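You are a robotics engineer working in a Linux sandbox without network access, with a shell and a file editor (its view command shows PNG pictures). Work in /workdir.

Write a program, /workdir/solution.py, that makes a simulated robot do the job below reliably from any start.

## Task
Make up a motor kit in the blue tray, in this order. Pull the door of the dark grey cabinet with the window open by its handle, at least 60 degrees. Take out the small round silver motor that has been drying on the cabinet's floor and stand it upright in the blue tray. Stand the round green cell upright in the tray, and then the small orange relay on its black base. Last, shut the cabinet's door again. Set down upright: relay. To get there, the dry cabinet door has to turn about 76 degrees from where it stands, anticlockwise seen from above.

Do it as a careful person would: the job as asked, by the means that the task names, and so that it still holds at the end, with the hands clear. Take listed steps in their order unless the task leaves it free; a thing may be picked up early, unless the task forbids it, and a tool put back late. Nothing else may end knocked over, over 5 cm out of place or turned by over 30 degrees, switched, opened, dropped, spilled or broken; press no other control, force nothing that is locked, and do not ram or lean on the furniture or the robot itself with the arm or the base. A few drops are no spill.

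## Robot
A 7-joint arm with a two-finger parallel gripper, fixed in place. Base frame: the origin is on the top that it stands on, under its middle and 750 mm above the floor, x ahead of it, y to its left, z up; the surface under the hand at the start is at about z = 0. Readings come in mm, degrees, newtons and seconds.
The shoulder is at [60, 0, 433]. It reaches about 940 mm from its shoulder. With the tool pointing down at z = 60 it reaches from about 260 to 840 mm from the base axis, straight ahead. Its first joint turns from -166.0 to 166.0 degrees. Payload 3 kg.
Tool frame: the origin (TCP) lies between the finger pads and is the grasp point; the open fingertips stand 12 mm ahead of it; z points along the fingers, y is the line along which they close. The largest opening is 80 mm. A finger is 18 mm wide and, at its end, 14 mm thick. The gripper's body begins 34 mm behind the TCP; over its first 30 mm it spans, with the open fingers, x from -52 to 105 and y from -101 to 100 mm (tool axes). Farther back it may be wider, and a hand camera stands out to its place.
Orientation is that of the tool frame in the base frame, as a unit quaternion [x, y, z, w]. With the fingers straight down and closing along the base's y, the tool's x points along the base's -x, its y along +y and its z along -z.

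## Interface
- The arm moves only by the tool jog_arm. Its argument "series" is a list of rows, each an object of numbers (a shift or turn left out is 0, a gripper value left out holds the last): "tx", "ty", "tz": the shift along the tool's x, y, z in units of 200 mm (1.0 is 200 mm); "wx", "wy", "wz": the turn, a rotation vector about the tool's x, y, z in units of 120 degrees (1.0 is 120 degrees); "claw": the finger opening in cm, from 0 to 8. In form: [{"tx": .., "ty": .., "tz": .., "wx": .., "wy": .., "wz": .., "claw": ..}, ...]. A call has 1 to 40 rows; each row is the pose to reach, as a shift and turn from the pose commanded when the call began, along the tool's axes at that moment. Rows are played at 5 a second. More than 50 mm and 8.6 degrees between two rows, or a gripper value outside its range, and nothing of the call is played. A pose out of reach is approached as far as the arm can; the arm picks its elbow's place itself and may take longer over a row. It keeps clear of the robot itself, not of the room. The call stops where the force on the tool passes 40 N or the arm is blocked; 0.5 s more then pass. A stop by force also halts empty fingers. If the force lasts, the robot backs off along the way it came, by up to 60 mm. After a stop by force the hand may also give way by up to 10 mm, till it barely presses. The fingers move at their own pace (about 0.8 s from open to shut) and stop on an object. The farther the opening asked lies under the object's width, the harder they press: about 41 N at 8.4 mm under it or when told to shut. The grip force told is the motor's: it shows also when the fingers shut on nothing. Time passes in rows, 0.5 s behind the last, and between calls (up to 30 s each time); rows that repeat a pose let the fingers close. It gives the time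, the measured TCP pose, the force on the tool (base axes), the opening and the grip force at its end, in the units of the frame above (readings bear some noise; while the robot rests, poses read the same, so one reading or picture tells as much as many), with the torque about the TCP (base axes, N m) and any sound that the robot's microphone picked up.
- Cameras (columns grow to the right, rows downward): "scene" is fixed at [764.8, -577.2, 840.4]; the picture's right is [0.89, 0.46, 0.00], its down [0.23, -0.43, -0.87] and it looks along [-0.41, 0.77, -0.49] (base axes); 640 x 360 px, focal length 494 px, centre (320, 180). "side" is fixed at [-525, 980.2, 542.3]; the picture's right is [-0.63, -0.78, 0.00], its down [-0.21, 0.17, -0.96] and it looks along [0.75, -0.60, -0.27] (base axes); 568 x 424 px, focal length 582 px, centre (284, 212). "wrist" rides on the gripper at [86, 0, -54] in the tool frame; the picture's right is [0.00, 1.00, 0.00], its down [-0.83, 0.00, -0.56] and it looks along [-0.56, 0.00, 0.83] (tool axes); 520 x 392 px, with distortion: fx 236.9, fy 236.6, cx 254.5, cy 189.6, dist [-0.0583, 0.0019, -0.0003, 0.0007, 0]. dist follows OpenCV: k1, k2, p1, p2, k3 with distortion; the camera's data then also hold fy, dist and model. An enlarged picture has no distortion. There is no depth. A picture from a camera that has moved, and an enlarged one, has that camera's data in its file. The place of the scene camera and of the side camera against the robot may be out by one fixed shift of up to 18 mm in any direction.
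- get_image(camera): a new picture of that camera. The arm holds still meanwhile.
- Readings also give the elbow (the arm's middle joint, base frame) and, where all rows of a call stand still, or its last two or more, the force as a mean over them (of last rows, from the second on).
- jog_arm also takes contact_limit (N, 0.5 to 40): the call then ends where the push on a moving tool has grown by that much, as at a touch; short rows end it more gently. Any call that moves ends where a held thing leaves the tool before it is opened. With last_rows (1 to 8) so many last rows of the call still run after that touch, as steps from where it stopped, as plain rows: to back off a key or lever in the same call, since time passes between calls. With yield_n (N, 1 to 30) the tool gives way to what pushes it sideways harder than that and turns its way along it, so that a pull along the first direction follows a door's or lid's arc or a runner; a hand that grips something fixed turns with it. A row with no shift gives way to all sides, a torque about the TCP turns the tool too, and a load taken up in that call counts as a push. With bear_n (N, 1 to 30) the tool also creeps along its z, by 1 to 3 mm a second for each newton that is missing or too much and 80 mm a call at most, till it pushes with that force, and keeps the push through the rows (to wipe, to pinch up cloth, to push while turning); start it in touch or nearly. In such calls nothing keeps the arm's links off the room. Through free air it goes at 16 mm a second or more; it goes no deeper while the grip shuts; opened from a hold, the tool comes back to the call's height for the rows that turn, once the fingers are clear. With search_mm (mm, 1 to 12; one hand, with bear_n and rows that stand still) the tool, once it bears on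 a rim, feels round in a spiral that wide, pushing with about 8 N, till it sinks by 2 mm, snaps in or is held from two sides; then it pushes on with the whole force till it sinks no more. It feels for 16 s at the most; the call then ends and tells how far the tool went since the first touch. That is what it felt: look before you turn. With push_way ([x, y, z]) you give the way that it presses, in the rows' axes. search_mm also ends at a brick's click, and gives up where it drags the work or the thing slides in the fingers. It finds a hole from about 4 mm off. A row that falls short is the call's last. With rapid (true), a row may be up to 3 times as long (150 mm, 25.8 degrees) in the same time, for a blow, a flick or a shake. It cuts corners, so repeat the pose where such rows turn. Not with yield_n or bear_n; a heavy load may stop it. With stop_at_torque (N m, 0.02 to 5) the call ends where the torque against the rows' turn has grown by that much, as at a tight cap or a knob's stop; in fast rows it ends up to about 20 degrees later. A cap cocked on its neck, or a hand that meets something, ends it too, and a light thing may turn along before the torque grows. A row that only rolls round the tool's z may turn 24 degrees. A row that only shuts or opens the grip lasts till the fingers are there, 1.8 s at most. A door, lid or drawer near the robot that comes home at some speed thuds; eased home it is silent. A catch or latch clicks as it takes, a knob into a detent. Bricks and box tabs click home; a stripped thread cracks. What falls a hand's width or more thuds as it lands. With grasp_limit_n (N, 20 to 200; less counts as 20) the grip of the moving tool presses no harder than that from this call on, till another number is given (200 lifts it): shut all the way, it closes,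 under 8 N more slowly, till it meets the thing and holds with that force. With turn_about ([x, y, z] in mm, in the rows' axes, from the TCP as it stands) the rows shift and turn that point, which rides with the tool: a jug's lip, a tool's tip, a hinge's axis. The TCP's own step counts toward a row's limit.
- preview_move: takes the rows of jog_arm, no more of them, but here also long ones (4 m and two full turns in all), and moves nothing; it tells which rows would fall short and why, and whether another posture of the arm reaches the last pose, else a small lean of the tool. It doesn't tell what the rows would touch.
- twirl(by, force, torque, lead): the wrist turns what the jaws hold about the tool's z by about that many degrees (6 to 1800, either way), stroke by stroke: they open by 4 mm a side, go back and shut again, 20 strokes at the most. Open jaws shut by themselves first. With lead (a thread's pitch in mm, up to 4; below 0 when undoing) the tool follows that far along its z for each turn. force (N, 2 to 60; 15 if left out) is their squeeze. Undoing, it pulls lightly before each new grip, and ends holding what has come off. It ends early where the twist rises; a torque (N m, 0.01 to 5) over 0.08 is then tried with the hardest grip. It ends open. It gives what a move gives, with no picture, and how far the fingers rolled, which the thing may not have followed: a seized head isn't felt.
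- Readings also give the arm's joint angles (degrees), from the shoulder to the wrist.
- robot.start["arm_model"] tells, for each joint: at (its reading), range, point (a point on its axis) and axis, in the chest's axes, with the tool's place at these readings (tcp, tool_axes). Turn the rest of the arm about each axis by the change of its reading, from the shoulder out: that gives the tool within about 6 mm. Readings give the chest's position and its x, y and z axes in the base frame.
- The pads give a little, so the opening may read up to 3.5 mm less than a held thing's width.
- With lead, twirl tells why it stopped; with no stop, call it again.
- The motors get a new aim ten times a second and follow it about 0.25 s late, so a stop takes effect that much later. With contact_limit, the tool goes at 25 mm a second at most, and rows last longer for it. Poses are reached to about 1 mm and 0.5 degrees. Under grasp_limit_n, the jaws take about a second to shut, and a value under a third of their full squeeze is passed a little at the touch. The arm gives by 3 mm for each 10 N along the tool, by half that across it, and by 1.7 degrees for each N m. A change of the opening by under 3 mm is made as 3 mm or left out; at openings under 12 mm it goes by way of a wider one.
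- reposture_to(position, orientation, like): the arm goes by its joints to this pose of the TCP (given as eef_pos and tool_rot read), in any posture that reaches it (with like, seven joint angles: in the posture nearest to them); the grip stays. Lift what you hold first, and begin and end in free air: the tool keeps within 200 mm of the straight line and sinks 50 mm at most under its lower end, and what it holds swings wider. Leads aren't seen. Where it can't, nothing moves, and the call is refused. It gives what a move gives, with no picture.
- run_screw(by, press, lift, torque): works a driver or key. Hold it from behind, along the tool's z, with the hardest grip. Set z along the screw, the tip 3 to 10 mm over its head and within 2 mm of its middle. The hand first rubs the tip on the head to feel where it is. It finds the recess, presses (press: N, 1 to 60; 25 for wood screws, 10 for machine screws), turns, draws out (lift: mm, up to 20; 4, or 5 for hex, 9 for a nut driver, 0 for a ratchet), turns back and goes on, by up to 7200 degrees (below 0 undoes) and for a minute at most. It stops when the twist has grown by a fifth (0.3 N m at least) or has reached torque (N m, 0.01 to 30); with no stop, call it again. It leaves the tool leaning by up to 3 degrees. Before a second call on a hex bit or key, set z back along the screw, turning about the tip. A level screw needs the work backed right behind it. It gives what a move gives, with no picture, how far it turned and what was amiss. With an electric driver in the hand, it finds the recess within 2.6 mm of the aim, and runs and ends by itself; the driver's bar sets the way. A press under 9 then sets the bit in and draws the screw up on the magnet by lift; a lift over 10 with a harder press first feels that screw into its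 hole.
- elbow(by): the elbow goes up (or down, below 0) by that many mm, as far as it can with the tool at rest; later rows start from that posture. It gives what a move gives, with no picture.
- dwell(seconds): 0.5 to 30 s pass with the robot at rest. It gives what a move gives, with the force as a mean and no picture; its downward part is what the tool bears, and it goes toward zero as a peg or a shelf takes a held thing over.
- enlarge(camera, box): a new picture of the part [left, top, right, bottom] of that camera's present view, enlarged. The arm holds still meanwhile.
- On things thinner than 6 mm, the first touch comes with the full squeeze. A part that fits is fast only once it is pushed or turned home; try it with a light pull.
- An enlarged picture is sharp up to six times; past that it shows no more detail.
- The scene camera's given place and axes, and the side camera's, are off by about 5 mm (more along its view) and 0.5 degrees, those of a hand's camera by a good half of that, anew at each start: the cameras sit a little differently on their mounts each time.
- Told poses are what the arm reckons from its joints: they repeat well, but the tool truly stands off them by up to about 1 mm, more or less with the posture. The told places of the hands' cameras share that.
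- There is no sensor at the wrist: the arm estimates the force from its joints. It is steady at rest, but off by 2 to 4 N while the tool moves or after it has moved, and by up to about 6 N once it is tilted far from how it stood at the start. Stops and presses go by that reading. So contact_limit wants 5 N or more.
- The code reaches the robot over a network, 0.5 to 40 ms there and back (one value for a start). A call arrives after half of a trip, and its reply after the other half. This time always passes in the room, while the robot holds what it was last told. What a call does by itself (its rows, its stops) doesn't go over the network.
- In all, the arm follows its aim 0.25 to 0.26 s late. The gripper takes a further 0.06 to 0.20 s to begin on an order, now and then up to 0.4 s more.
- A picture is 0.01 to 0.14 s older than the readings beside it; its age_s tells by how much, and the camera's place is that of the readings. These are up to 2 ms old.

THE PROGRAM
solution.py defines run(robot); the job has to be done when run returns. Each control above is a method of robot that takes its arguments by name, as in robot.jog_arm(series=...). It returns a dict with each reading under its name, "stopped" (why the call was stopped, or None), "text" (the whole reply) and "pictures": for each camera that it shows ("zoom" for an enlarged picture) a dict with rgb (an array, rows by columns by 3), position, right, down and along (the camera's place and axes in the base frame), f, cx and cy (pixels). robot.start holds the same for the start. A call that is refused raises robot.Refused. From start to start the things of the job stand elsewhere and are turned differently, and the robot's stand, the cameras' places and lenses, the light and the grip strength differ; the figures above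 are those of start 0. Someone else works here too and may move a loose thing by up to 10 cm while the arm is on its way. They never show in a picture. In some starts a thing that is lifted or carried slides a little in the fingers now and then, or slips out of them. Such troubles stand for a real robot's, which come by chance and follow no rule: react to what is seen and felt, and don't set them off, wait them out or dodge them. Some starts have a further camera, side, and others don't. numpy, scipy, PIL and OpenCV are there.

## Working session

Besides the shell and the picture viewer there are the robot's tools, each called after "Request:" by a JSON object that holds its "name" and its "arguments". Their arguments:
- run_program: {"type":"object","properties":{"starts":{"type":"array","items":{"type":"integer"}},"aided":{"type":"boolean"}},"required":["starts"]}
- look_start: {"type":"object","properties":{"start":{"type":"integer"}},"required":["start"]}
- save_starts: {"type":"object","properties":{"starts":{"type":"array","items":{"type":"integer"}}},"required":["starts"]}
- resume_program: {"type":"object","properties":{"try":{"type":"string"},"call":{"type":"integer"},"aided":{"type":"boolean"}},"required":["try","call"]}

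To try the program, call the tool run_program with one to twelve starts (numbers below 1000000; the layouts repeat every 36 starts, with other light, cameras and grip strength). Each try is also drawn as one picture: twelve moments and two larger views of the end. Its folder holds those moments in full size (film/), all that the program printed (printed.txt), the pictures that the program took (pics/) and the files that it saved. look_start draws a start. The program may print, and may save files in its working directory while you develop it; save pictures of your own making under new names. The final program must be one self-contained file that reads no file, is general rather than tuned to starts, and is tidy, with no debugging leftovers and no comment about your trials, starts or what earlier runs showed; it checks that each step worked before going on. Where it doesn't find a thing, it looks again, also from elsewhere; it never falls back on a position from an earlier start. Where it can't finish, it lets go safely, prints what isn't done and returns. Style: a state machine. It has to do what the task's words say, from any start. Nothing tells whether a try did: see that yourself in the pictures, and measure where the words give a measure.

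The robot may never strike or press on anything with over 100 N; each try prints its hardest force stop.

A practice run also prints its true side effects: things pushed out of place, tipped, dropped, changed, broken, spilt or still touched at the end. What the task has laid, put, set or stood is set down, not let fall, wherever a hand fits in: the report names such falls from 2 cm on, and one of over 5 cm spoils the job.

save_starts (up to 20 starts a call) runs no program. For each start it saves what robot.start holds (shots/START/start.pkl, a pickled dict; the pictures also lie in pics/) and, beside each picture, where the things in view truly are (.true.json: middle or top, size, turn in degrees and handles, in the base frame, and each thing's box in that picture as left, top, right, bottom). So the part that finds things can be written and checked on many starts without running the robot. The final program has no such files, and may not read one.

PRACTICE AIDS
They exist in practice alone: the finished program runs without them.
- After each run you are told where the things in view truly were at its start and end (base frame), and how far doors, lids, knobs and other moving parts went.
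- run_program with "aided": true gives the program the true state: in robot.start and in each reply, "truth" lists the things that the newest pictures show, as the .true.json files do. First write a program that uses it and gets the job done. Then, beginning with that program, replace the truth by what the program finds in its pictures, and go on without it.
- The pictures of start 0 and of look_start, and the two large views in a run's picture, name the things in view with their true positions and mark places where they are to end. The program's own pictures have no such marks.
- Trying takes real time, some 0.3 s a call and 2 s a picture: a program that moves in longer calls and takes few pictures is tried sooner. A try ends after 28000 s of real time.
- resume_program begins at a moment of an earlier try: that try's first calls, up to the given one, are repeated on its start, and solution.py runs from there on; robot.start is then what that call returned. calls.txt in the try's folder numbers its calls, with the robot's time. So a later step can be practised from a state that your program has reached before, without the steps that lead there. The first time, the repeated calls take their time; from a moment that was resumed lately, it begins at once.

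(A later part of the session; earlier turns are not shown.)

```bash
cd /workdir && cat src/30_plan.py src/40_robot.py dev/aided1.py
```

```text
# --------------------------------------------------------------------------
# Planning
# --------------------------------------------------------------------------

# Clearance of links, hand, fingers and load in mm: the least accepted, and enough.
LEAST_GAP = np.array([12.0, 4.0, 1.5, 3.0])
AMPLE_GAP = np.array([50.0, 22.0, 9.0, 15.0])
TRAVEL_GAP = np.array([25.0, 15.0, 12.0, 10.0])


@dataclass
class Setting:
    """What the arm has to clear, with the jaws' opening and a load's spheres in the tool frame."""
    boxes: list
    opening: float
    load: np.ndarray = None


@dataclass
class Route:
    """Tool poses to be followed from a posture."""
    cost: float
    index: int
    posture: np.ndarray
    poses: list


def between(a, b, count):
    """`count` poses on the straight way from pose a, left out, to pose b."""
    turn = Rotation.from_matrix(a[1].T @ b[1]).as_rotvec()
    shares = np.arange(1, count + 1) / count
    turns = a[1] @ Rotation.from_rotvec(shares[:, None] * turn).as_matrix()
    return [(a[0] + (b[0] - a[0]) * share, axes) for share, axes in zip(shares, turns)]


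def slide(places, axes, count):
    """Poses with fixed axes through the places, `count` to each leg."""
    legs = [np.linspace(a, b, count + 1)[1:] for a, b in zip(places, places[1:])]
    return [(place, axes) for place in np.vstack([places[0], *legs])]


def crowding(gaps):
    """Cost of clearances; infinite where one is too small."""
    cost = 10 * (np.clip((AMPLE_GAP - gaps) / (AMPLE_GAP - LEAST_GAP), 0, None) ** 2).sum(axis=-1)
    return np.where((gaps >= LEAST_GAP).all(axis=-1), cost, np.inf)


class Planner:
    """Picks postures and ways that keep the arm, the hand and its load clear."""

    WEIGHTS = np.array([1.0, 1.0, 0.8, 0.8, 0.5, 0.5, 0.3])

    def __init__(self, kinematics):
        self.arm = kinematics
        self.random = np.random.default_rng(0)

    @staticmethod
    def hand_gaps(place, axes, setting):
        """Clearances with the links left out."""
        gaps = np.full((len(place), 4), 1e3)
        groups = (np.array(HAND_SPHERES, float), finger_spheres(setting.opening), setting.load)
        for column, balls in enumerate(groups, 1):
            if balls is not None:
                centres = place[:, None] + balls[:, :3] @ axes.transpose(0, 2, 1)
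                gaps[:, column] = (distance_to(setting.boxes + OWN_COLUMN, centres) - balls[:, 3]).min(axis=1)
        return gaps

    def gaps(self, q, setting):
        centres, radii, place, axes = self.arm.spheres(q)
        gaps = self.hand_gaps(place, axes, setting)
        wrist = slice(-len(LINK_SPHERES[6]) - 2, None)
        gaps[:, 0] = np.minimum((distance_to(setting.boxes, centres) - radii).min(axis=1),
                                (distance_to(OWN_COLUMN, centres[:, wrist]) - radii[wrist]).min(axis=1))
        return gaps

    def postures(self, place, axes):
        """Several postures for each pose, and the number of the pose that each belongs to."""
        reach = place - self.arm.shoulder
        azimuth = np.degrees(np.arctan2(reach[:, 1], reach[:, 0]))
        roll = azimuth - np.degrees(np.arctan2(-axes[:, 0, 1], axes[:, 1, 1]))
        shapes = [(swing, lean, 0) for swing in (-80, -40, 0, 40, 80) for lean in (-20, 25)]
        shapes += [(side * swing, lean, side * twist) for side in (-1, 1)
                   for swing, lean, twist in ((0, 10, 120), (70, 40, 110), (70, -40, -110))]
        seeds = [np.column_stack(np.broadcast_arrays(azimuth + swing, lean, -swing, 140, twist, 30, roll - twist))
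                 for swing, lean, twist in shapes]
        owner = np.tile(np.arange(len(place)), len(seeds))
        middle = (self.arm.low + self.arm.high) / 2
        q = np.clip(middle + wrap(np.vstack(seeds) - middle), self.arm.low + 5, self.arm.high - 5)
        q, miss = self.arm.track(q, place[owner], axes[owner], rounds=24, damping=1e-3, limited=True)
        return q[miss < 0.5], owner[miss < 0.5]

    def choose(self, options, costs, settings, current, keep=160):
        """The best Route among equally long lists of poses, or None. Each step has its Setting."""
        places = np.array([[pose[0] for pose in option] for option in options])
        axes = np.array([[pose[1] for pose in option] for option in options])
        costs = np.array(costs, float)
        steps = list(enumerate(settings))
        rough = costs + crowding(np.min([self.hand_gaps(places[:, k], axes[:, k], s) for k, s in steps], axis=0))
        ranked = np.argsort(rough)[:np.isfinite(rough).sum()]
        for first in range(0, len(ranked), keep):
            batch = ranked[first:first + keep]
            start, owner = self.postures(places[batch, 0], axes[batch, 0])
            if not len(start):
                continue
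            owner = batch[owner]
            total = costs[owner] + self._route_costs(start, places[owner], axes[owner], steps)
            total += 0.025 * np.linalg.norm((start - current) * self.WEIGHTS, axis=1)
            best = int(np.argmin(total))
            if np.isfinite(total[best]):
                return Route(total[best], owner[best], start[best], options[owner[best]])
        return None

    def _route_costs(self, q, places, axes, steps):
        """Follows the poses as the arm would, and rates clearance, joint stops and joint speed."""
        gaps, margin = np.full((len(q), 4), 1e3), np.full(len(q), 1e3)
        jump, miss, lean = np.zeros(len(q)), np.zeros(len(q)), np.zeros(len(q))
        for k, setting in steps:
            moved, error = self.arm.track(q, places[:, k], axes[:, k])
            jump, miss, q = np.maximum(jump, np.abs(moved - q).max(axis=1)), np.maximum(miss, error), moved
            gaps, margin = np.minimum(gaps, self.gaps(q, setting)), np.minimum(margin, self.arm.margin(q))
            lean = np.maximum(lean, np.abs(np.sin(np.radians(q[:, 1])) * np.sin(np.radians(q[:, 2]))))
        cost = crowding(gaps) + 8 * np.clip(1 - margin / 20, 0, None) ** 2 + 0.05 * np.clip(jump - 6, 0, None) ** 2
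        return np.where((margin > 3) & (miss < 1) & (jump < 22), cost + 5 * lean ** 2, np.inf)

    def _leg_is_clear(self, a, b, setting, ends):
        """Whether the joints can go straight; near the way's ends their own clearance is enough."""
        for spacing in (9.0, 1.5):
            q = np.linspace(a, b, 2 + int(np.linalg.norm((b - a) * self.WEIGHTS) / spacing))
            need = TRAVEL_GAP
            for end, gaps in ends:
                away = np.linalg.norm((q - end) * self.WEIGHTS, axis=1)
                need = np.minimum(need, gaps - 1 + 0.4 * away[:, None])
            if (self.gaps(q, setting) < need).any():
                return False
        return True

    def way(self, start, goal, setting):
        """Postures that lead from start to goal through free air, or None."""
        ends = list(zip((start, goal), self.gaps(np.array([start, goal]), setting)))

        def clear(a, b):
            return self._leg_is_clear(a, b, setting, ends)

        if clear(start, goal):
            return [goal]
        for spread in (120, 260, 400, 400):
            nodes = self._waypoints(start, goal, setting, spread)
            out, back = (np.linalg.norm((nodes - end) * self.WEIGHTS, axis=1) for end in (start, goal))
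            first, last = [], []
            for n in np.argsort(out + back):
                sees_start, sees_goal = clear(start, nodes[n]), clear(nodes[n], goal)
                if sees_start and sees_goal:
                    return [nodes[n], goal]
                first += [n] * sees_start
                last += [n] * sees_goal
            across = cdist(nodes * self.WEIGHTS, nodes * self.WEIGHTS)
            for a, b in sorted(product(first, last), key=lambda ab: out[ab[0]] + across[ab] + back[ab[1]])[:500]:
                if clear(nodes[a], nodes[b]):
                    return [nodes[a], nodes[b], goal]
        return None

    def _waypoints(self, start, goal, setting, spread, count=120):
        """Free postures beside the direct way, with the tool shifted by up to about `spread` mm."""
        share = np.clip(self.random.uniform(-0.3, 1.3, (8 * count, 1)), 0, 1)
        q = start + share * (goal - start)
        place, axes, _ = self.arm.forward(q)
        shift = self.random.normal([0, 0, 0.6], 0.5, (len(q), 3)) * self.random.uniform(0.2, 1, (len(q), 1))
        q, _ = self.arm.track(q, place + spread * shift, axes, rounds=6, damping=1e-2, limited=True)
        return q[(self.gaps(q, setting) > TRAVEL_GAP + 3).all(axis=1) & (self.arm.margin(q) > 4)][:count]
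# --------------------------------------------------------------------------
# Driving the robot
# --------------------------------------------------------------------------

class Setback(Exception):
    """A step did not work out."""


class Arm:
    """The robot's controls, in poses of the base frame."""

    def __init__(self, robot):
        self.robot = robot
        self.kinematics = Kinematics(robot.start)
        self.planner = Planner(self.kinematics)
        self._note(robot.start)

    def _note(self, reply):
        self.place = np.array(reply["eef_pos"], float)
        self.axes = Rotation.from_quat(reply["tool_rot"]).as_matrix()
        self.joints = np.array(reply["joint angles"], float)
        self.force = np.array(reply["contact_force"], float)
        self.opening = reply["opening"]
        self.stopped = reply["stopped"]
        self.text = reply["text"]

    @property
    def pose(self):
        return self.place, self.axes

    def follow(self, poses, origin=None, **options):
        """Plays poses as rows, counted from `origin` or else the measured pose. False if stopped."""
        place, axes = origin or self.pose
        rows = []
        for goal_place, goal_axes in poses:
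            shift = axes.T @ (goal_place - place) / 200
            turn = Rotation.from_matrix(axes.T @ goal_axes).as_rotvec(degrees=True) / 120
            rows.append(dict(zip(("tx", "ty", "tz", "wx", "wy", "wz"), map(float, (*shift, *turn)))))
        self._note(self.robot.jog_arm(series=rows, **options))
        return not self.stopped

    def line(self, place, axes=None, step=20.0, **options):
        """Straight to a pose, at most `step` mm to a row."""
        axes = self.axes if axes is None else axes
        turn = np.degrees(Rotation.from_matrix(self.axes.T @ axes).magnitude())
        count = int(np.clip(np.ceil(max(np.linalg.norm(place - self.place) / step, turn / 6)), 1, 39))
        return self.follow(between(self.pose, (place, axes), count) + [(place, axes)], **options)

    def jaws(self, opening, **options):
        self._note(self.robot.jog_arm(series=[{"claw": float(opening) / 10}] * 2, **options))

    def travel(self, posture, setting, hop=45.0):
        """Through free air to a posture, in hops short enough to stay on the planned way."""
        way = self.planner.way(self.joints, posture, setting)
        if way is None:
            raise Setback("no free way for the arm")
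        for corner in way:
            count = int(np.ceil(np.linalg.norm((corner - self.joints) * Planner.WEIGHTS) / hop + 1e-6))
            for q in np.linspace(self.joints, corner, count + 1)[1:]:
                place, axes, _ = self.kinematics.forward(q)
                self._note(self.robot.reposture_to(position=place[0].tolist(), like=q.tolist(),
                                                   orientation=Rotation.from_matrix(axes[0]).as_quat().tolist()))
                if self.stopped:
                    raise Setback(f"the arm was stopped on its way: {self.stopped}")
import pickle,time
np.set_printoptions(suppress=True,linewidth=200,precision=1)
class Spy:
    def __init__(s,r): s.r=r; s.start=r.start; s.Refused=r.Refused; s.n=0; s.truth={}; s.data=[]; s.upd(r.start)
    def upd(s,r):
        for t in r.get('truth',[]):
            if 'top' not in t: s.truth[t['name']]=t
    def __getattr__(s,k):
        def f(**a):
            s.n+=1; t=time.time(); r=getattr(s.r,k)(**a); s.upd(r)
            if 'eef_pos' in r:
                ex=[l for l in r['text'].split('\n') if l.split(':')[0] not in ('time','eef_pos','tool_rot','contact_force','ft_torque','opening','grasp_force','joint angles','elbow','chest position','chest axes',"joints allow a turn about the tool's z of")]
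                print(s.n,k[:4],r['time'],np.array(r['eef_pos']),np.array(r['joint angles']).round(),'F',r['contact_force'],'T',r['ft_torque'],'w',r['opening'],r['grasp_force'],r['stopped'] or '',ex or '', ('dq %.1f'%np.abs(np.array(a['like'])-r['joint angles']).max()) if 'like' in a else '')
            return r
        return f
    def look(s,tag,cam='wrist'):
        r=s.get_image(camera=cam); p=r['pictures'][cam]; s.data.append((tag,p,{t['name']:t for t in r['truth'] if 'top' not in t},dict(s.truth)))
        pickle.dump(s.data,open('data.pkl','wb'))
PARTS={'damp motor':(27,49,24),'cell with a tab':(26,50,33),'open relay':(22,26,18)}
def run(robot):
    robot=Spy(robot); arm=Arm(robot); P=arm.planner; T=robot.truth
    d=T['dry cabinet door']; cab=Frame(np.array(d['pivot'])*[1,1,0],wrap(T['damp motor']['yaw']+180))
    fixed=BENCH_TOP+STAND+cabinet_boxes(cab)+instrument_boxes(cab)
    def goto(options,costs,sets,travel_set):
        r=P.choose(options,costs,sets,arm.joints)
        if r is None: raise Setback('no route')
        print('route cost %.1f'%r.cost,r.index); arm.travel(r.posture,travel_set); return r
    def view(target,yaws,pitches,dists,boxes,tag):
        opts=[];cost=[]
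        for (i,y),(j,p),(k,dd) in product(enumerate(yaws),enumerate(pitches),enumerate(dists)):
            R=hand(y,p-34); along=R@np.array([-0.562,0,0.827]); opts.append([(target-dd*along-R@np.array([86,0,-54]),R)]); cost.append(1.5*i+3*j+3*k)
        s=Setting(boxes,arm.opening); goto(opts,cost,[s],s); robot.look(tag)
    W=fixed+door_boxes(cab)
    view(cab.to_base([-300,170,0]),cab.yaw+np.array([90,-90,70,-70]),[10,20],[420,380],W,'survey')
    view(cab.to_base([0,200,150]),cab.yaw+np.array([0,15,-15]),[60,50],[380,330],W,'cabinet')
    def swing(a0,a1):
        angs=np.linspace(a0,a1,21); opts=[];cost=[];par=[]
        for (tilt,dz),lead in product([(35,40),(45,20),(45,0),(52,-20),(55,10)],[0,8,15,20,25]):
            ps=[(cab.turned(a).to_base(HANDLE+dz*UP),hand(cab.yaw+a+lead,tilt)) for a in angs]
            pre=[(ps[0][0]-d*ps[0][1][:,2],ps[0][1]) for d in (45,22)]; post=[(ps[-1][0]-d*ps[-1][1][:,2],ps[-1][1]) for d in (22,45)]
            opts.append(pre+ps+post); cost.append(0); par.append((tilt,dz,lead))
        sets=[Setting(fixed+door_boxes(cab.turned(a)),32) for a in np.r_[a0,a0,angs,a1,a1]]
        arm.jaws(32)
        r=goto(opts,cost,sets,sets[0]); print(par[r.index]); robot.look('handle')
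        arm.line(*r.poses[2],step=10); arm.jaws(0)
        ps=r.poses[2:-2]; fine=[ps[0]]
        for a,b in zip(ps,ps[1:]): fine+=between(a,b,2)
        for i in range(0,40,8):
            arm.follow(fine[i+1:i+9],origin=fine[i])
        arm.jaws(32); arm.line(*r.poses[-1],step=10); robot.look('handle_after'); print(T['dry cabinet door']['now'])
    swing(0,76)
    W=fixed+door_boxes(cab.turned(76))
    view(cab.to_base([40,223,125]),cab.yaw+np.array([0,-15,15]),[55,45,65],[220,260],W,'motor')
    slots=[-44,0,44]; placed=[]
    for name,(w,h,g) in PARTS.items():
        t=T[name]; foot=np.array([*t['centre'][:2],t['foot_top_z'][0]])
        if name!='damp motor':
            view(foot+10*UP,heading(foot)+np.array([0,30,-30,60,-60,90,-90,150,-150]),[25,10,40],[200,250],W+placed,'look '+name)
            t=T[name]; foot=np.array([*t['centre'][:2],t['foot_top_z'][0]])
        tr=T['blue board tray']; tray=Frame(np.array(tr['centre'])*[1,1,0],tr['yaw'])
        B=W+tray_boxes(tray)+placed+[Frame(np.array([*T[n]['centre'][:2],T[n]['foot_top_z'][0]])).box((-14,-14,0),(14,14,PARTS[n][1]),14) for n in PARTS if n!=name and n in T]
        yaws=t['yaw']+np.array([0,180]) if 'relay' in name else np.arange(0,360,15)
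        opts=[];cost=[];par=[]
        for y,tilt in product(yaws,[0,10,-10,20,-20,30,-30,40,-40]):
            R=hand(y,tilt); p=foot+g*UP
            out=p+12*UP+cab.to_base([-85,0,0])-cab.origin if name=='damp motor' else p+12*UP-55*R[:,2]
            opts.append(slide([p-70*R[:,2],p,p+12*UP,out],R,3)); cost.append(abs(tilt)/5); par.append((y,tilt))
        wide=w+30
        arm.jaws(wide)
        r=goto(opts,cost,[Setting(B,wide)]*4+[Setting(B,w)]*6,Setting(B,wide)); y,tilt=par[r.index]; print(name,par[r.index]); robot.look('pre '+name)
        t=T[name]; print('moved',np.array(t['centre'][:2])-foot[:2])
        arm.line(*r.poses[3],step=10); robot.look('at '+name); arm.jaws(0); arm.line(*r.poses[6],step=6); arm.line(*r.poses[9],step=15); robot.look('held '+name); print(T[name])
        R=r.poses[3][1]; load=np.array([[*(R.T@((z-g)*UP)),14] for z in np.linspace(14,h-10,3)])
        view_needed=False
        tr=T['blue board tray']; tray=Frame(np.array(tr['centre'])*[1,1,0],tr['yaw'])
        opts=[];cost=[];par=[]
        for x,y in product(slots,np.arange(0,360,15)):
            R=hand(tray.yaw+y,tilt); p=tray.to_base([x,0,TRAY_FLOOR+g])
            opts.append(slide([p+62*UP,p,p-50*R[:,2]],R,3)); cost.append(5*(x==0)); par.append((x,y))
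        r=goto(opts,cost,[Setting(B,w)]*3+[Setting(B,w+14)]*4,Setting(B,w,load)); x=par[r.index][0]; slots.remove(x); print(par[r.index]); robot.look('over '+name); print(T[name])
        p,R=r.poses[3]
        arm.line(p+8*UP,R,step=12); arm.line(p-2*UP,R,step=1.5,contact_limit=6); arm.jaws(w+14); arm.line(*r.poses[-1],step=10); robot.look('placed '+name); print(T[name])
        placed.append(Frame(tray.to_base([x,0,3])).box((-14,-14,0),(14,14,h),14))
    view(tray.to_base([0,0,20]),heading(tray.origin)+np.array([0,30,-30,60,-60,90,-90]),[25,10,40],[230,280],W+placed,'tray')
    swing(76,-0.3)
    view(cab.to_base([0,200,150]),cab.yaw+np.array([0,15,-15]),[60,50],[380,330],fixed+door_boxes(cab),'cabinet')
```

```bash
cd /workdir && cat dev/util.py dev/fake.py dev/mont.py dev/sheet.py; cat shots/1/pics/000_scene.true.json | head -120
```

```text
import pickle, json, glob, numpy as np, cv2
def load(s):
    st=pickle.load(open(f'/workdir/shots/{s}/start.pkl','rb'))
    T={}
    for f in glob.glob(f'/workdir/shots/{s}/pics/*.true.json'):
        for t in json.load(open(f))['things']:
            k=t['name']+('_top' if 'top' in t else '')
            T[k]=t
    return st,T
np.set_printoptions(suppress=True,linewidth=200,precision=1)
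def loadpic(f):
    c=json.load(open(f[:-4]+'.json')); c={k:(np.array(v) if isinstance(v,list) else v) for k,v in c.items()}
    c['rgb']=cv2.imread(f)[:,:,::-1].copy(); return c
def proj(c,P):
    d=np.asarray(P,float)-c['position']; z=d@c['along']; x=d@c['right']/z; y=d@c['down']/z
    if c.get('dist') is not None:
        k1,k2,p1,p2,k3=c['dist']; r2=x*x+y*y; g=1+k1*r2+k2*r2*r2
        x,y=x*g+2*p1*x*y+p2*(r2+2*x*x),y*g+p1*(r2+2*y*y)+2*p2*x*y
    return np.stack([c['cx']+c['f']*x,c['cy']+c.get('fy',c['f'])*y],-1),z
def ray(c,px):
    px=np.asarray(px,float); x=(px[...,0]-c['cx'])/c['f']; y=(px[...,1]-c['cy'])/c.get('fy',c['f'])
    if c.get('dist') is not None:
        k1,k2,p1,p2,k3=c['dist']; x0,y0=x,y
        for _ in range(10):
            r2=x*x+y*y; g=1+k1*r2+k2*r2*r2
            x,y=(x0-2*p1*x*y-p2*(r2+2*x*x))/g,(y0-p1*(r2+2*y*y)-2*p2*x*y)/g
    return x[...,None]*c['right']+y[...,None]*c['down']+c['along']
def onz(c,px,z):
    d=ray(c,px); return c['position']+d*((z-c['position'][2])/d[...,2])[...,None]
def hframe(T):
    m=T['damp motor']; a=np.radians(m['yaw']+180); R=np.array([[np.cos(a),-np.sin(a),0],[np.sin(a),np.cos(a),0],[0,0,1]])
    o=np.array(T['dry cabinet door']['pivot'])*[1,1,0]
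    return o,R
def drawline(im,c,a,b,col=(0,255,0),sc=1):
    P=np.linspace(a,b,20); px,z=proj(c,P); d=P-c['position']
    ok=(z>5)&(np.linalg.norm(d,axis=1)<2.4*z)
    px=(px*sc-0.5)*16
    for i in range(19):
        if ok[i] and ok[i+1]: cv2.line(im,tuple(px[i].astype(int).tolist()),tuple(px[i+1].astype(int).tolist()),col,1,cv2.LINE_AA,4)
def drawbox(im,c,lo,hi,o=np.zeros(3),R=np.eye(3),col=(0,255,0),sc=1):
    import itertools
    C=list(itertools.product(*zip(lo,hi)))
    for a in C:
        for b in C:
            if a<b and sum(x!=y for x,y in zip(a,b))==1: drawline(im,c,o+R@np.array(a),o+R@np.array(b),col,sc)
def big(c,sc): return cv2.resize(c['rgb'][:,:,::-1],None,fx=sc,fy=sc,interpolation=cv2.INTER_CUBIC)
# kinematic stand-in for dry runs of the planner
import sys,time; sys.path.insert(0,'/workdir/dev')
from util import *
from scipy.spatial.transform import Rotation
class Fake:
    class Refused(Exception): pass
    def __init__(s,n,G):
        s.st,s.T=load(n); s.K=G['Kinematics'](s.st); s.q=np.array(s.st['joint angles']); s.w=80; s.t=0
        if 'blue board tray' not in s.T:
            t=s.T['blue board tray_top']; s.T['blue board tray']=dict(name='blue board tray',centre=t['top'],yaw=t['yaw'])
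        s.start=dict(s.st,truth=list(s.T.values()))
    def rep(s):
        p,R,_=s.K.forward(s.q)
        return dict(eef_pos=p[0].tolist(),tool_rot=Rotation.from_matrix(R[0]).as_quat().tolist(),contact_force=[0,0,0],ft_torque=[0,0,0],opening=s.w,grasp_force=0,stopped=None,text='time: 0',time=s.t,**{'joint angles':s.q.tolist()})
    def reposture_to(s,position,orientation,like): s.q=np.array(like); return s.rep()
    def jog_arm(s,series,**k):
        p,R,_=s.K.forward(s.q); p,R=p[0],R[0]
        for r in series:
            g=lambda n: r.get(n,0)
            s.q=s.K.track(s.q,p+R@np.array([g('tx'),g('ty'),g('tz')])*200,R@Rotation.from_rotvec(np.array([g('wx'),g('wy'),g('wz')])*120,degrees=True).as_matrix())[0][0]
            if 'claw' in r: s.w=r['claw']*10
        return s.rep()
    def get_image(s,camera): return dict(pictures={camera:None},truth=[])
if __name__=='__main__':
    import io,contextlib,os; os.chdir('/tmp')
    G={'__name__':'x'}; exec(open('/workdir/solution.py').read(),G)
    for n in map(int,sys.argv[1:]):
        f=io.StringIO(); t=time.time()
        with contextlib.redirect_stdout(f):
            try: G['run'](Fake(n,G)); e=''
            except G['Setback'] as x: e='FAIL '+str(x)
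        L=f.getvalue().split('\n')
        print(n,e,'%.0fs'%(time.time()-t),sum(' repo ' in l for l in L),[l.split()[2] for l in L if l.startswith('route')],[l.replace('np.int64','').replace('np.float64','').replace('cell with a tab','c').replace('damp motor','m').replace('open relay','r') for l in L if l.startswith(('(','damp','cell','open'))])
import sys,cv2,numpy as np
# mont.py out cols width files...
out,cols,w=sys.argv[1],int(sys.argv[2]),int(sys.argv[3]); fs=sys.argv[4:]
ims=[]
for f in fs:
    im=cv2.imread(f); h=int(w*0.755); sc=min(w/im.shape[1],h/im.shape[0])
    im=cv2.resize(im,None,fx=sc,fy=sc,interpolation=cv2.INTER_CUBIC if sc>1 else cv2.INTER_AREA); o=np.zeros((h,w,3),np.uint8); o[:im.shape[0],:im.shape[1]]=im[:h,:w]
    cv2.putText(o,'/'.join(f.split('/')[-3:]).replace('pics/','').replace('.png',''),(3,14),0,0.45,(0,255,255),1); ims.append(o)
while len(ims)%cols: ims.append(np.zeros_like(ims[0]))
cv2.imwrite(out,np.vstack([np.hstack(ims[i:i+cols]) for i in range(0,len(ims),cols)]))
import sys; sys.path.insert(0,'dev')
from util import *
ss=[int(a) for a in sys.argv[2:]]
rows=[]
for s in ss:
    st,T=load(s)
    ims=[]
    for c in ['scene','wrist','side']:
        if c in st['pictures']:
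            im=st['pictures'][c]['rgb'][:,:,::-1]
            im=cv2.resize(im,(int(im.shape[1]*392/im.shape[0]),392))
        else: im=np.zeros((392,520,3),np.uint8)
        ims.append(im)
    r=np.hstack(ims)
    o=np.zeros((392,1900,3),np.uint8); o[:,:min(1900,r.shape[1])]=r[:,:1900]
    cv2.putText(o,str(s),(5,25),0,0.9,(0,255,255),2)
    rows.append(o)
cv2.imwrite(sys.argv[1],np.vstack(rows))
{"time_s": 0.0, "things": [{"name": "dry cabinet door", "centre": [504.0, 445.0, 250.0], "handles": [[368.0, 523.0, 250.0]], "moves": "turns", "axis": [0.0, 0.0, 1.0], "pivot": [631.0, 316.0, 250.0], "now": 0.0, "shut_open": [0.0, 92.0], "box": [161, 35, 314, 221]}, {"name": "damp motor", "centre": [502.0, 502.0, 125.0], "size": [27.0, 27.0, 49.0], "yaw": -135.0, "tilt": 0, "foot_top_z": [100.0, 149.0], "box": [225, 166, 238, 188]}, {"name": "blue board tray", "top": [333.0, 443.0, 3.0], "size": [142.0, 112.0], "yaw": 34.0}, {"name": "cell with a tab", "centre": [195.0, 250.0, 25.0], "size": [26.0, 26.0, 50.0], "yaw": 77.0, "tilt": 0, "foot_top_z": [0.0, 50.0], "box": [347, 302, 363, 330]}, {"name": "open relay", "centre": [236.0, 344.0, 13.0], "size": [30.0, 22.0, 26.0], "yaw": -102.0, "tilt": 0, "foot_top_z": [0.0, 26.0], "box": [296, 296, 313, 313]}]}
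```

```bash
cd /workdir && python3 dev/sheet.py dev/a.png 0 1 4 15 && cat runs/006_start1/printed.txt | cut -c1-220 | head -120
```

```text
route cost 3.3 0
1 repo 2.1 [351.4 301.3 404.6] [ 51. -19.   0. 143. -17.  60.  -5.] F [0.8, 1.4, 0.2] T [-0.09, -0.1, -0.13] w 79.9 0.1   dq 2.0
2 repo 4.2 [311.1 211.3 328.6] [ 56. -28.  -6. 164. -34.  53. -62.] F [0.2, -0.2, 0.5] T [0.12, 0.16, -0.02] w 79.9 0.2   dq 1.3
route cost 3.9 2
4 repo 6.5 [352.6 319.8 365. ] [ 47. -21.   0. 157.  -1.  28.   4.] F [0.6, -0.8, -0.8] T [-0.02, 0.01, 0.0] w 79.9 0.0   dq 0.9
6 jog_ 7.9 [352.6 319.7 365. ] [ 47. -21.   0. 157.  -1.  28.   4.] F [0.6, -0.8, -0.8] T [-0.03, 0.01, 0.0] w 32.3 0.1  ['mean force: [0.61, -0.81, -0.75]'] 
route cost 9.7 8
7 repo 10.1 [378.3 408.2 383.1] [ 54.  -9.  -1. 146.  47.  20. -45.] F [1.6, -3.0, -1.0] T [0.16, -0.03, 0.08] w 32.3 0.0   dq 0.8
8 repo 12.0 [394.8 458.1 361.1] [ 60.   2.  -2. 135.  95.  11. -94.] F [1.6, -3.0, 0.2] T [0.09, 0.07, 0.14] w 32.3 0.1   dq 1.3
9 repo 13.8 [353.6 494.5 301.4] [  72.   13.   -7.  124.  143.    3. -142.] F [2.1, -1.9, 0.2] T [-0.02, 0.17, 0.35] w 32.3 0.1   dq 2.7
(45, 20, 20)
11 jog_ 15.6 [367.8 522.9 269.9] [  72.   21.   -8.  117.  143.    4. -141.] F [1.6, -2.4, 0.0] T [-0.06, 0.04, 0.19] w 32.3 0.0   
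12 jog_ 16.9 [367.  523.2 269.9] [  72.   21.   -8.  117.  143.    4. -141.] F [-0.2, -1.4, 0.0] T [0.24, 0.0, 0.08] w 9.9 37.8  ['mean force: [0.61, -1.79, 0.19]'] 
13 jog_ 19.8 [322.4 446.9 270. ] [  67.    7.   -5.  139.  126.   16. -139.] F [-0.4, 0.5, -3.8] T [-0.31, 0.16, 0.21] w 9.9 38.0   
14 jog_ 21.9 [299.2 361.9 269.9] [  62.   -5.   -8.  155.  103.   28. -137.] F [1.3, 0.5, -8.3] T [0.13, -0.13, 0.11] w 9.9 38.5   
15 jog_ 24.0 [299.  273.1 269.9] [  52.  -13.  -16.  164.   73.   42. -138.] F [2.9, 1.1, -12.7] T [-0.17, 0.09, 0.25] w 9.9 37.4   
16 jog_ 26.1 [322.1 187.3 269.9] [  41.  -11.  -24.  160.   46.   57. -144.] F [2.4, 2.2, -14.5] T [-0.2, -0.29, 0.08] w 9.9 38.2   
17 jog_ 28.3 [366.3 111.  269.8] [  35.   -1.  -30.  148.   30.   71. -156.] F [3.4, 2.4, -14.5] T [0.18, -0.01, 0.1] w 9.9 38.2   
18 jog_ 30.8 [366.5 110.9 268.7] [  35.   -1.  -30.  148.   30.   71. -157.] F [0.8, -0.4, -0.6] T [-0.12, 0.04, 0.06] w 31.9 0.1  ['mean force: [0.2, -0.31, -1.57]'] 
19 jog_ 32.5 [390.8  89.6 305.1] [  32.   -3.  -32.  143.   26.   78. -154.] F [1.5, 0.2, -3.9] T [0.02, 0.24, 0.0] w 31.9 0.0   
75.9
route cost 1.8 0
21 repo 37.6 [402.5 125.7 436.3] [ 34. -28. -21. 144.  12.  72. -86.] F [0.9, -0.3, -3.3] T [0.0, 0.1, -0.16] w 31.9 0.0   dq 0.6
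22 repo 39.9 [375.3 131.8 588.5] [ 35. -53. -12. 145.  -3.  68. -18.] F [1.4, -0.2, -2.0] T [0.25, 0.16, 0.07] w 31.9 0.1   dq 1.1
23 repo 41.8 [475.  302.6 456.6] [ 42. -16.  -6. 139.  -3.  37.  -5.] F [0.3, -3.0, -0.3] T [0.18, -0.19, -0.03] w 31.9 0.0   dq 1.6
24 repo 43.6 [444.5 444.7 231. ] [ 51.  20.  -2. 133.  -5.   6.   9.] F [2.5, -1.6, -0.4] T [0.14, 0.14, -0.04] w 31.9 0.1   dq 0.9
26 jog_ 44.8 [444.3 444.7 230.9] [ 51.  20.  -3. 133.  -5.   6.   9.] F [1.6, -1.0, -0.5] T [0.18, 0.01, -0.03] w 56.8 0.0  ['mean force: [1.49, -0.82, -0.45]'] 
route cost 14.2 32
27 repo 46.0 [461.3 460.3 198.2] [ 52.  28.  -4. 130.  -6.  -4.  10.] F [1.0, -1.5, 0.5] T [0.0, 0.18, 0.1] w 56.8 0.2   dq 1.5
28 repo 46.9 [477.5 477.1 184.9] [ 54.  34.  -6. 126.  -5.  -9.  11.] F [0.7, -0.8, 0.8] T [-0.02, -0.15, 0.1] w 56.8 0.0   dq 2.0
damp motor (np.int64(45), 30)
moved [0. 0.]
30 jog_ 49.2 [501.6 502.3 123.6] [ 53.  46.  -5. 115.  -5. -10.  11.] F [0.3, -1.2, -0.3] T [0.04, -0.03, 0.02] w 56.8 0.0   
32 jog_ 50.6 [501.6 502.3 123.6] [ 53.  46.  -5. 115.  -5. -10.  11.] F [0.3, -1.2, -0.4] T [0.03, -0.04, 0.03] w 26.6 37.9  ['mean force: [0.27, -1.18, -0.36]'] 
33 jog_ 51.9 [501.8 502.  136.5] [ 52.  44.  -5. 116.  -6. -10.  10.] F [2.4, -1.2, -2.5] T [0.15, 0.08, 0.13] w 26.6 37.5   
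34 jog_ 53.8 [441.8 442.4 135.6] [ 57.  37.  -8. 133.  -4. -20.  11.] F [1.8, 0.1, -1.8] T [0.01, -0.05, 0.1] w 26.6 37.9   
{'name': 'damp motor', 'centre': [442.0, 442.0, 137.0], 'size': [27.0, 27.0, 49.0], 'yaw': -135.0, 'tilt': 0, 'foot_top_z': [112.0, 161.0]}
route cost 9.4 31
36 repo 56.6 [426.  400.4  92. ] [ 58.  37.  -6. 128.  33.   8. -68.] F [1.2, 0.1, -1.9] T [-0.09, -0.16, -0.16] w 26.6 37.6   dq 2.3
37 repo 59.2 [332.6 443.2  88.7] [  53.   37.    1.  124.   63.   33. -143.] F [1.2, -1.6, -2.2] T [0.18, 0.08, -0.07] w 26.6 37.2   dq 3.4
(0, np.int64(105))
{'name': 'damp motor', 'centre': [333.0, 443.0, 90.0], 'size': [27.0, 27.0, 49.0], 'yaw': -41.0, 'tilt': 0, 'foot_top_z': [65.0, 114.0]}
39 jog_ 61.0 [332.9 442.6  35.5] [  51.   45.    3.  119.   66.   30. -147.] F [1.5, 0.1, -2.1] T [-0.11, 0.17, 0.25] w 26.6 38.0   
40 jog_ 63.5 [334.  443.4  26.5] [  52.   47.    2.  118.   67.   31. -148.] F [0.7, -1.2, -0.4] T [0.16, -0.16, -0.14] w 26.6 38.4 stopped in row 9: the force on the tool changed by as much as was asked; the commanded p
41 jog_ 64.6 [334.  443.3  26.4] [  52.   47.    2.  118.   67.   31. -148.] F [0.7, -0.9, -0.8] T [0.17, -0.15, -0.14] w 40.6 0.0  ['mean force: [0.71, -0.91, -0.76]'] 
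42 jog_ 66.5 [351.6 426.4  70.9] [  51.   39.    0.  122.   63.   34. -146.] F [-0.1, -0.9, -2.8] T [0.21, -0.06, -0.2] w 40.6 0.1   
{'name': 'damp motor', 'centre': [334.0, 443.0, 28.0], 'size': [27.0, 27.0, 49.0], 'yaw': -41.0, 'tilt': 0, 'foot_top_z': [3.0, 52.0]}
route cost 4.6 2
44 repo 68.0 [326.6 406.9  88.2] [  56.   35.   -3.  128.   54.   35. -121.] F [2.4, 0.4, -2.9] T [-0.01, 0.3, -0.01] w 40.6 0.1   dq 2.3
45 repo 70.2 [261.9 338.9 105.3] [ 61.  25.  -4. 141.  32.  34. -60.] F [1.5, 1.1, -2.6] T [-0.06, 0.32, -0.09] w 40.6 0.1   dq 1.0
46 repo 72.3 [207.9 267.  122.8] [ 62.  16.  -2. 155.   8.  33.   1.] F [0.5, 1.0, -2.5] T [-0.11, 0.02, -0.16] w 40.6 0.0   dq 1.5
48 jog_ 73.7 [207.9 267.  122.7] [ 62.  16.  -2. 155.   8.  33.   1.] F [0.5, 0.9, -2.5] T [-0.11, 0.01, -0.16] w 55.6 0.1  ['mean force: [0.51, 0.93, -2.51]'] 
route cost 4.2 56
49 repo 76.2 [195.2 262.5 101.7] [ 54.  19.   2. 162. -41.  10.   6.] F [1.1, -0.5, -1.0] T [0.12, 0.09, 0.02] w 55.6 0.0   dq 0.8
cell with a tab (np.int64(90), -10)
moved [0. 0.]
51 jog_ 78.3 [194.7 248.7  33.2] [ 70.  36. -15. 156. -50.  -5.  17.] F [-0.2, 0.4, -0.3] T [-0.04, 0.0, -0.09] w 55.6 0.1   
53 jog_ 79.7 [194.7 249.2  33.3] [ 69.  36. -14. 156. -50.  -4.  17.] F [-0.3, -0.5, -1.4] T [0.03, -0.04, -0.17] w 26.0 37.4  ['mean force: [-0.35, -0.47, -0.52]'] 
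54 jog_ 80.8 [194.9 250.5  45. ] [ 68.  33. -13. 157. -50.  -1.  16.] F [-0.3, -0.1, -2.7] T [0.01, -0.04, -0.11] w 26.0 38.1   
55 jog_ 82.3 [195.3 258.8  98.7] [ 54.  19.   1. 162. -42.   9.   7.] F [-0.1, 0.8, -2.2] T [-0.01, -0.08, 0.03] w 26.0 37.6   
{'name': 'cell with a tab', 'centre': [195.0, 259.0, 91.0], 'size': [26.0, 26.0, 50.0], 'yaw': 77.0, 'tilt': 0, 'foot_top_z': [66.0, 116.0]}
route cost 1.0 11
57 repo 85.5 [296.6 419.3  98.5] [ 49.  32.   5. 136. -59.   9. -87.] F [-0.4, -1.6, -1.8] T [0.1, -0.09, -0.08] w 26.0 38.4   dq 2.8
(-44, np.int64(165))
{'name': 'cell with a tab', 'centre': [296.0, 419.0, 90.0], 'size': [26.0, 26.0, 50.0], 'yaw': -174.0, 'tilt': 0, 'foot_top_z': [65.0, 115.0]}
59 jog_ 87.2 [296.4 419.2  43.6] [ 59.  41.  -5. 129. -66.   3. -78.] F [0.9, -0.3, 0.9] T [0.04, -0.07, -0.02] w 26.0 38.5   
60 jog_ 89.4 [296.3 420.4  36.5] [ 59.  43.  -6. 128. -67.   2. -77.] F [0.3, -0.1, 0.5] T [-0.15, 0.04, -0.1] w 26.0 38.1 stopped in row 8: the force on the tool changed by as much as was asked; the commanded pose now l
61 jog_ 90.5 [296.3 420.4  36.4] [ 59.  43.  -6. 128. -67.   2. -77.] F [0.5, 0.1, 0.0] T [-0.15, 0.02, -0.1] w 40.0 0.0  ['mean force: [0.55, 0.06, 0.08]'] 
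62 jog_ 92.2 [288.4 416.2  85.1] [ 54.  34.   0. 135. -63.   7. -83.] F [1.1, 0.0, -1.6] T [0.03, 0.07, -0.09] w 40.0 0.1   
{'name': 'cell with a tab', 'centre': [296.0, 419.0, 28.0], 'size': [26.0, 26.0, 50.0], 'yaw': -173.0, 'tilt': 0, 'foot_top_z': [3.0, 53.0]}
route cost 1.2 0
64 repo 94.2 [269.3 385.7 107.5] [ 56.  26.   2. 143. -33.  13. -37.] F [-0.5, -0.6, -2.1] T [0.04, -0.13, -0.05] w 40.0 0.1   dq 2.4
65 repo 95.9 [230.8 336.9 124.5] [ 59.  18.   3. 152.   1.  18.   6.] F [1.1, 1.2, 0.0] T [-0.12, -0.02, -0.3] w 40.0 0.1   dq 1.9
67 jog_ 97.1 [230.9 336.9 124.4] [ 59.  18.   3. 152.   1.  18.   6.] F [1.0, 1.1, 0.0] T [-0.11, -0.02, -0.3] w 51.9 0.1  ['mean force: [1.03, 1.13, 0.0]'] 
route cost 2.5 9
68 repo 98.5 [236.5 344.6  87.8] [ 62.  27.   0. 153.  -3.   0. -12.] F [0.4, -1.0, -0.2] T [0.27, 0.08, -0.03] w 51.9 0.1   dq 3.4
open relay (np.float64(78.0), 0)
moved [0. 0.]
70 jog_ 100.6 [235.9 343.2  17.9] [ 63.  41.  -1. 147.  -3.  -8. -12.] F [0.9, -0.9, 0.3] T [0.0, 0.03, -0.12] w 51.9 0.2   
72 jog_ 102.0 [235.9 343.2  18. ] [ 63.  41.  -1. 147.  -3.  -8. -12.] F [0.9, -1.0, 0.3] T [0.0, 0.03, -0.12] w 15.4 37.9  ['mean force: [0.87, -0.91, 0.31]'] 
73 jog_ 103.3 [235.1 344.4  30. ] [ 63.  39.  -1. 148.  -4.  -7. -12.] F [0.2, -1.1, -2.2] T [-0.02, -0.22, -0.16] w 14.6 37.8   
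74 jog_ 104.8 [236.7 343.5  85.1] [ 63.  27.  -0. 153.  -4.   0. -12.] F [0.0, -0.3, -3.4] T [-0.14, 0.08, -0.05] w 14.6 38.3   
{'name': 'open relay', 'centre': [237.0, 345.0, 72.0], 'size': [30.0, 22.0, 26.0], 'yaw': -102.0, 'tilt': 0, 'foot_top_z': [58.0, 85.0]}
route cost 6.4 1
76 repo 106.2 [293.4 397.2  84. ] [ 59.  32.   0. 140.  -4.   9.  -5.] F [-0.9, -0.6, -1.3] T [-0.07, -0.17, -0.29] w 14.6 37.9   dq 1.7
77 repo 107.4 [369.5 468.3  82.6] [ 56.  40.   0. 121.  -1.  20.   8.] F [-0.7, -1.4, -1.0] T [0.18, -0.11, -0.08] w 14.6 38.0   dq 0.8
(44, np.int64(15))
{'name': 'open relay', 'centre': [371.0, 469.0, 69.0], 'size': [30.0, 22.0, 26.0], 'yaw': -131.0, 'tilt': 0, 'foot_top_z': [56.0, 82.0]}
79 jog_ 109.2 [369.4 468.9  29.8] [ 56.  48.   0. 116.  -1.  16.   8.] F [-0.3, -0.5, -0.1] T [0.04, -0.09, 0.08] w 14.6 37.7   
80 jog_ 110.4 [369.6 469.3  29.8] [ 56.  48.   0. 116.  -1.  16.   8.] F [-1.1, -0.8, 0.3] T [0.1, -0.17, 0.12] w 14.6 38.0 stopped in row 3: the force on the tool changed by as much as was asked; the commanded pose now 
81 jog_ 111.7 [369.5 469.3  29.7] [ 56.  48.   0. 116.  -1.  16.   8.] F [-0.8, -0.7, -0.5] T [0.1, -0.15, 0.12] w 35.6 0.0  ['mean force: [-0.83, -0.66, -0.42]'] 
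82 jog_ 113.5 [369.4 468.5  70.5] [ 56.  42.   1. 120.  -1.  19.   8.] F [0.0, 0.5, -3.6] T [-0.25, 0.0, -0.05] w 35.6 0.1   
{'name': 'open relay', 'centre': [371.0, 470.0, 16.0], 'size': [30.0, 22.0, 26.0], 'yaw': -131.0, 'tilt': 0, 'foot_top_z': [3.0, 29.0]}
route cost 0.5 0
84 repo 114.9 [320.3 426.6 161.1] [ 55.  24.   3. 131.  -1.  34.   6.] F [1.2, 1.8, -1.5] T [-0.21, 0.31, -0.16] w 35.6 0.0   dq 3.0
86 jog_ 115.8 [320.4 426.8 161. ] [ 55.  24.   3. 130.  -1.  35.   6.] F [1.1, 1.0, -1.7] T [-0.1, 0.29, -0.16] w 31.5 0.0  ['mean force: [1.09, 1.18, -1.67]'] 
route cost 9.0 8
87 repo 122.4 [429.9 375.  391.2] [ 46.   8.  -4. 112.   9.  76. -38.] F [-0.5, 0.7, -2.3] T [-0.07, 0.12, -0.06] w 31.5 0.1   dq 2.3
88 repo 124.1 [401.2 245.7 653.4] [ 35.  -7. -10.  94.  21. 118. -82.] F [1.6, 0.6, -1.7] T [0.1, 0.19, -0.11] w 31.5 0.1   dq 6.1
89 repo 125.7 [444.8 179.3 470.8] [  30.   -5.  -17.  119.   24.   98. -119.] F [1.5, 0.5, -1.6] T [-0.08, 0.31, 0.2] w 31.5 0.0   dq 1.3
90 repo 127.3 [390.6  89.8 301.4] [  23.   -2.  -22.  143.   27.   78. -155.] F [1.0, -0.3, -2.6] T [-0.04, 0.09, -0.16] w 31.5 0.2   dq 3.3
(45, 20, 20)
92 jog_ 129.1 [366.6 110.4 271.1] [  25.   -1.  -20.  148.   30.   72. -156.] F [1.5, -1.3, -1.5] T [0.11, 0.1, 0.0] w 31.5 0.0   
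93 jog_ 130.4 [366.8 110.7 270.5] [  25.   -1.  -20.  148.   30.   72. -157.] F [3.8, 0.4, -1.5] T [0.05, 0.06, -0.01] w 9.9 38.3  ['mean force: [2.63, -0.33, -1.28]'] 
94 jog_ 132.5 [322.1 187.3 270.2] [  30.  -11.  -14.  160.   48.   59. -146.] F [4.6, -2.8, -0.8] T [0.19, 0.01, -0.27] w 9.9 37.6   
95 jog_ 134.6 [298.9 273.1 270.3] [  40.  -12.   -4.  164.   75.   44. -138.] F [8.3, -2.2, -2.1] T [0.41, 0.07, -0.04] w 9.9 37.8   
96 jog_ 136.8 [299.2 361.9 270.3] [  48.   -5.    5.  155.  104.   29. -137.] F [7.2, -3.3, -2.1] T [0.46, -0.16, -0.06] w 9.9 37.5   
97 jog_ 138.9 [322.8 447.6 270.5] [  53.    8.   10.  138.  127.   14. -142.] F [5.2, -3.5, -0.1] T [-0.03, 0.11, 0.07] w 9.9 37.8   
98 jog_ 141.0 [366.9 522.8 270.2] [  65.   21.   -1.  116.  148.    2. -149.] F [2.5, -9.3, 0.7] T [0.12, -0.12, 0.22] w 9.9 38.3  ['heard: click'] 
99 jog_ 143.2 [366.9 522.8 270.2] [  65.   21.   -2.  116.  148.    2. -149.] F [1.4, -3.7, -0.6] T [0.1, 0.06, 0.08] w 31.9 0.1  ['mean force: [1.61, -3.81, -0.58]'] 
100 jog_ 144.9 [355.3 497.6 302.1] [  66.   14.   -2.  122.  149.    2. -149.] F [0.7, -0.1, -1.3] T [-0.11, -0.09, 0.0] w 31.9 0.0   
0.0
route cost 5.6 4
102 repo 146.8 [398.3 385.8 345.8] [  50.   -4.    5.  143.  102.   10. -108.] F [1.3, 0.7, -1.0] T [-0.14, 0.1, 0.1] w 31.9 0.1   dq 6.3
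103 repo 148.6 [375.3 258.8 327.6] [ 22. -21.  24. 163.  55.  18. -64.] F [2.2, 1.2, -0.2] T [-0.15, 0.23, -0.11] w 31.9 0.0   dq 0.2
```

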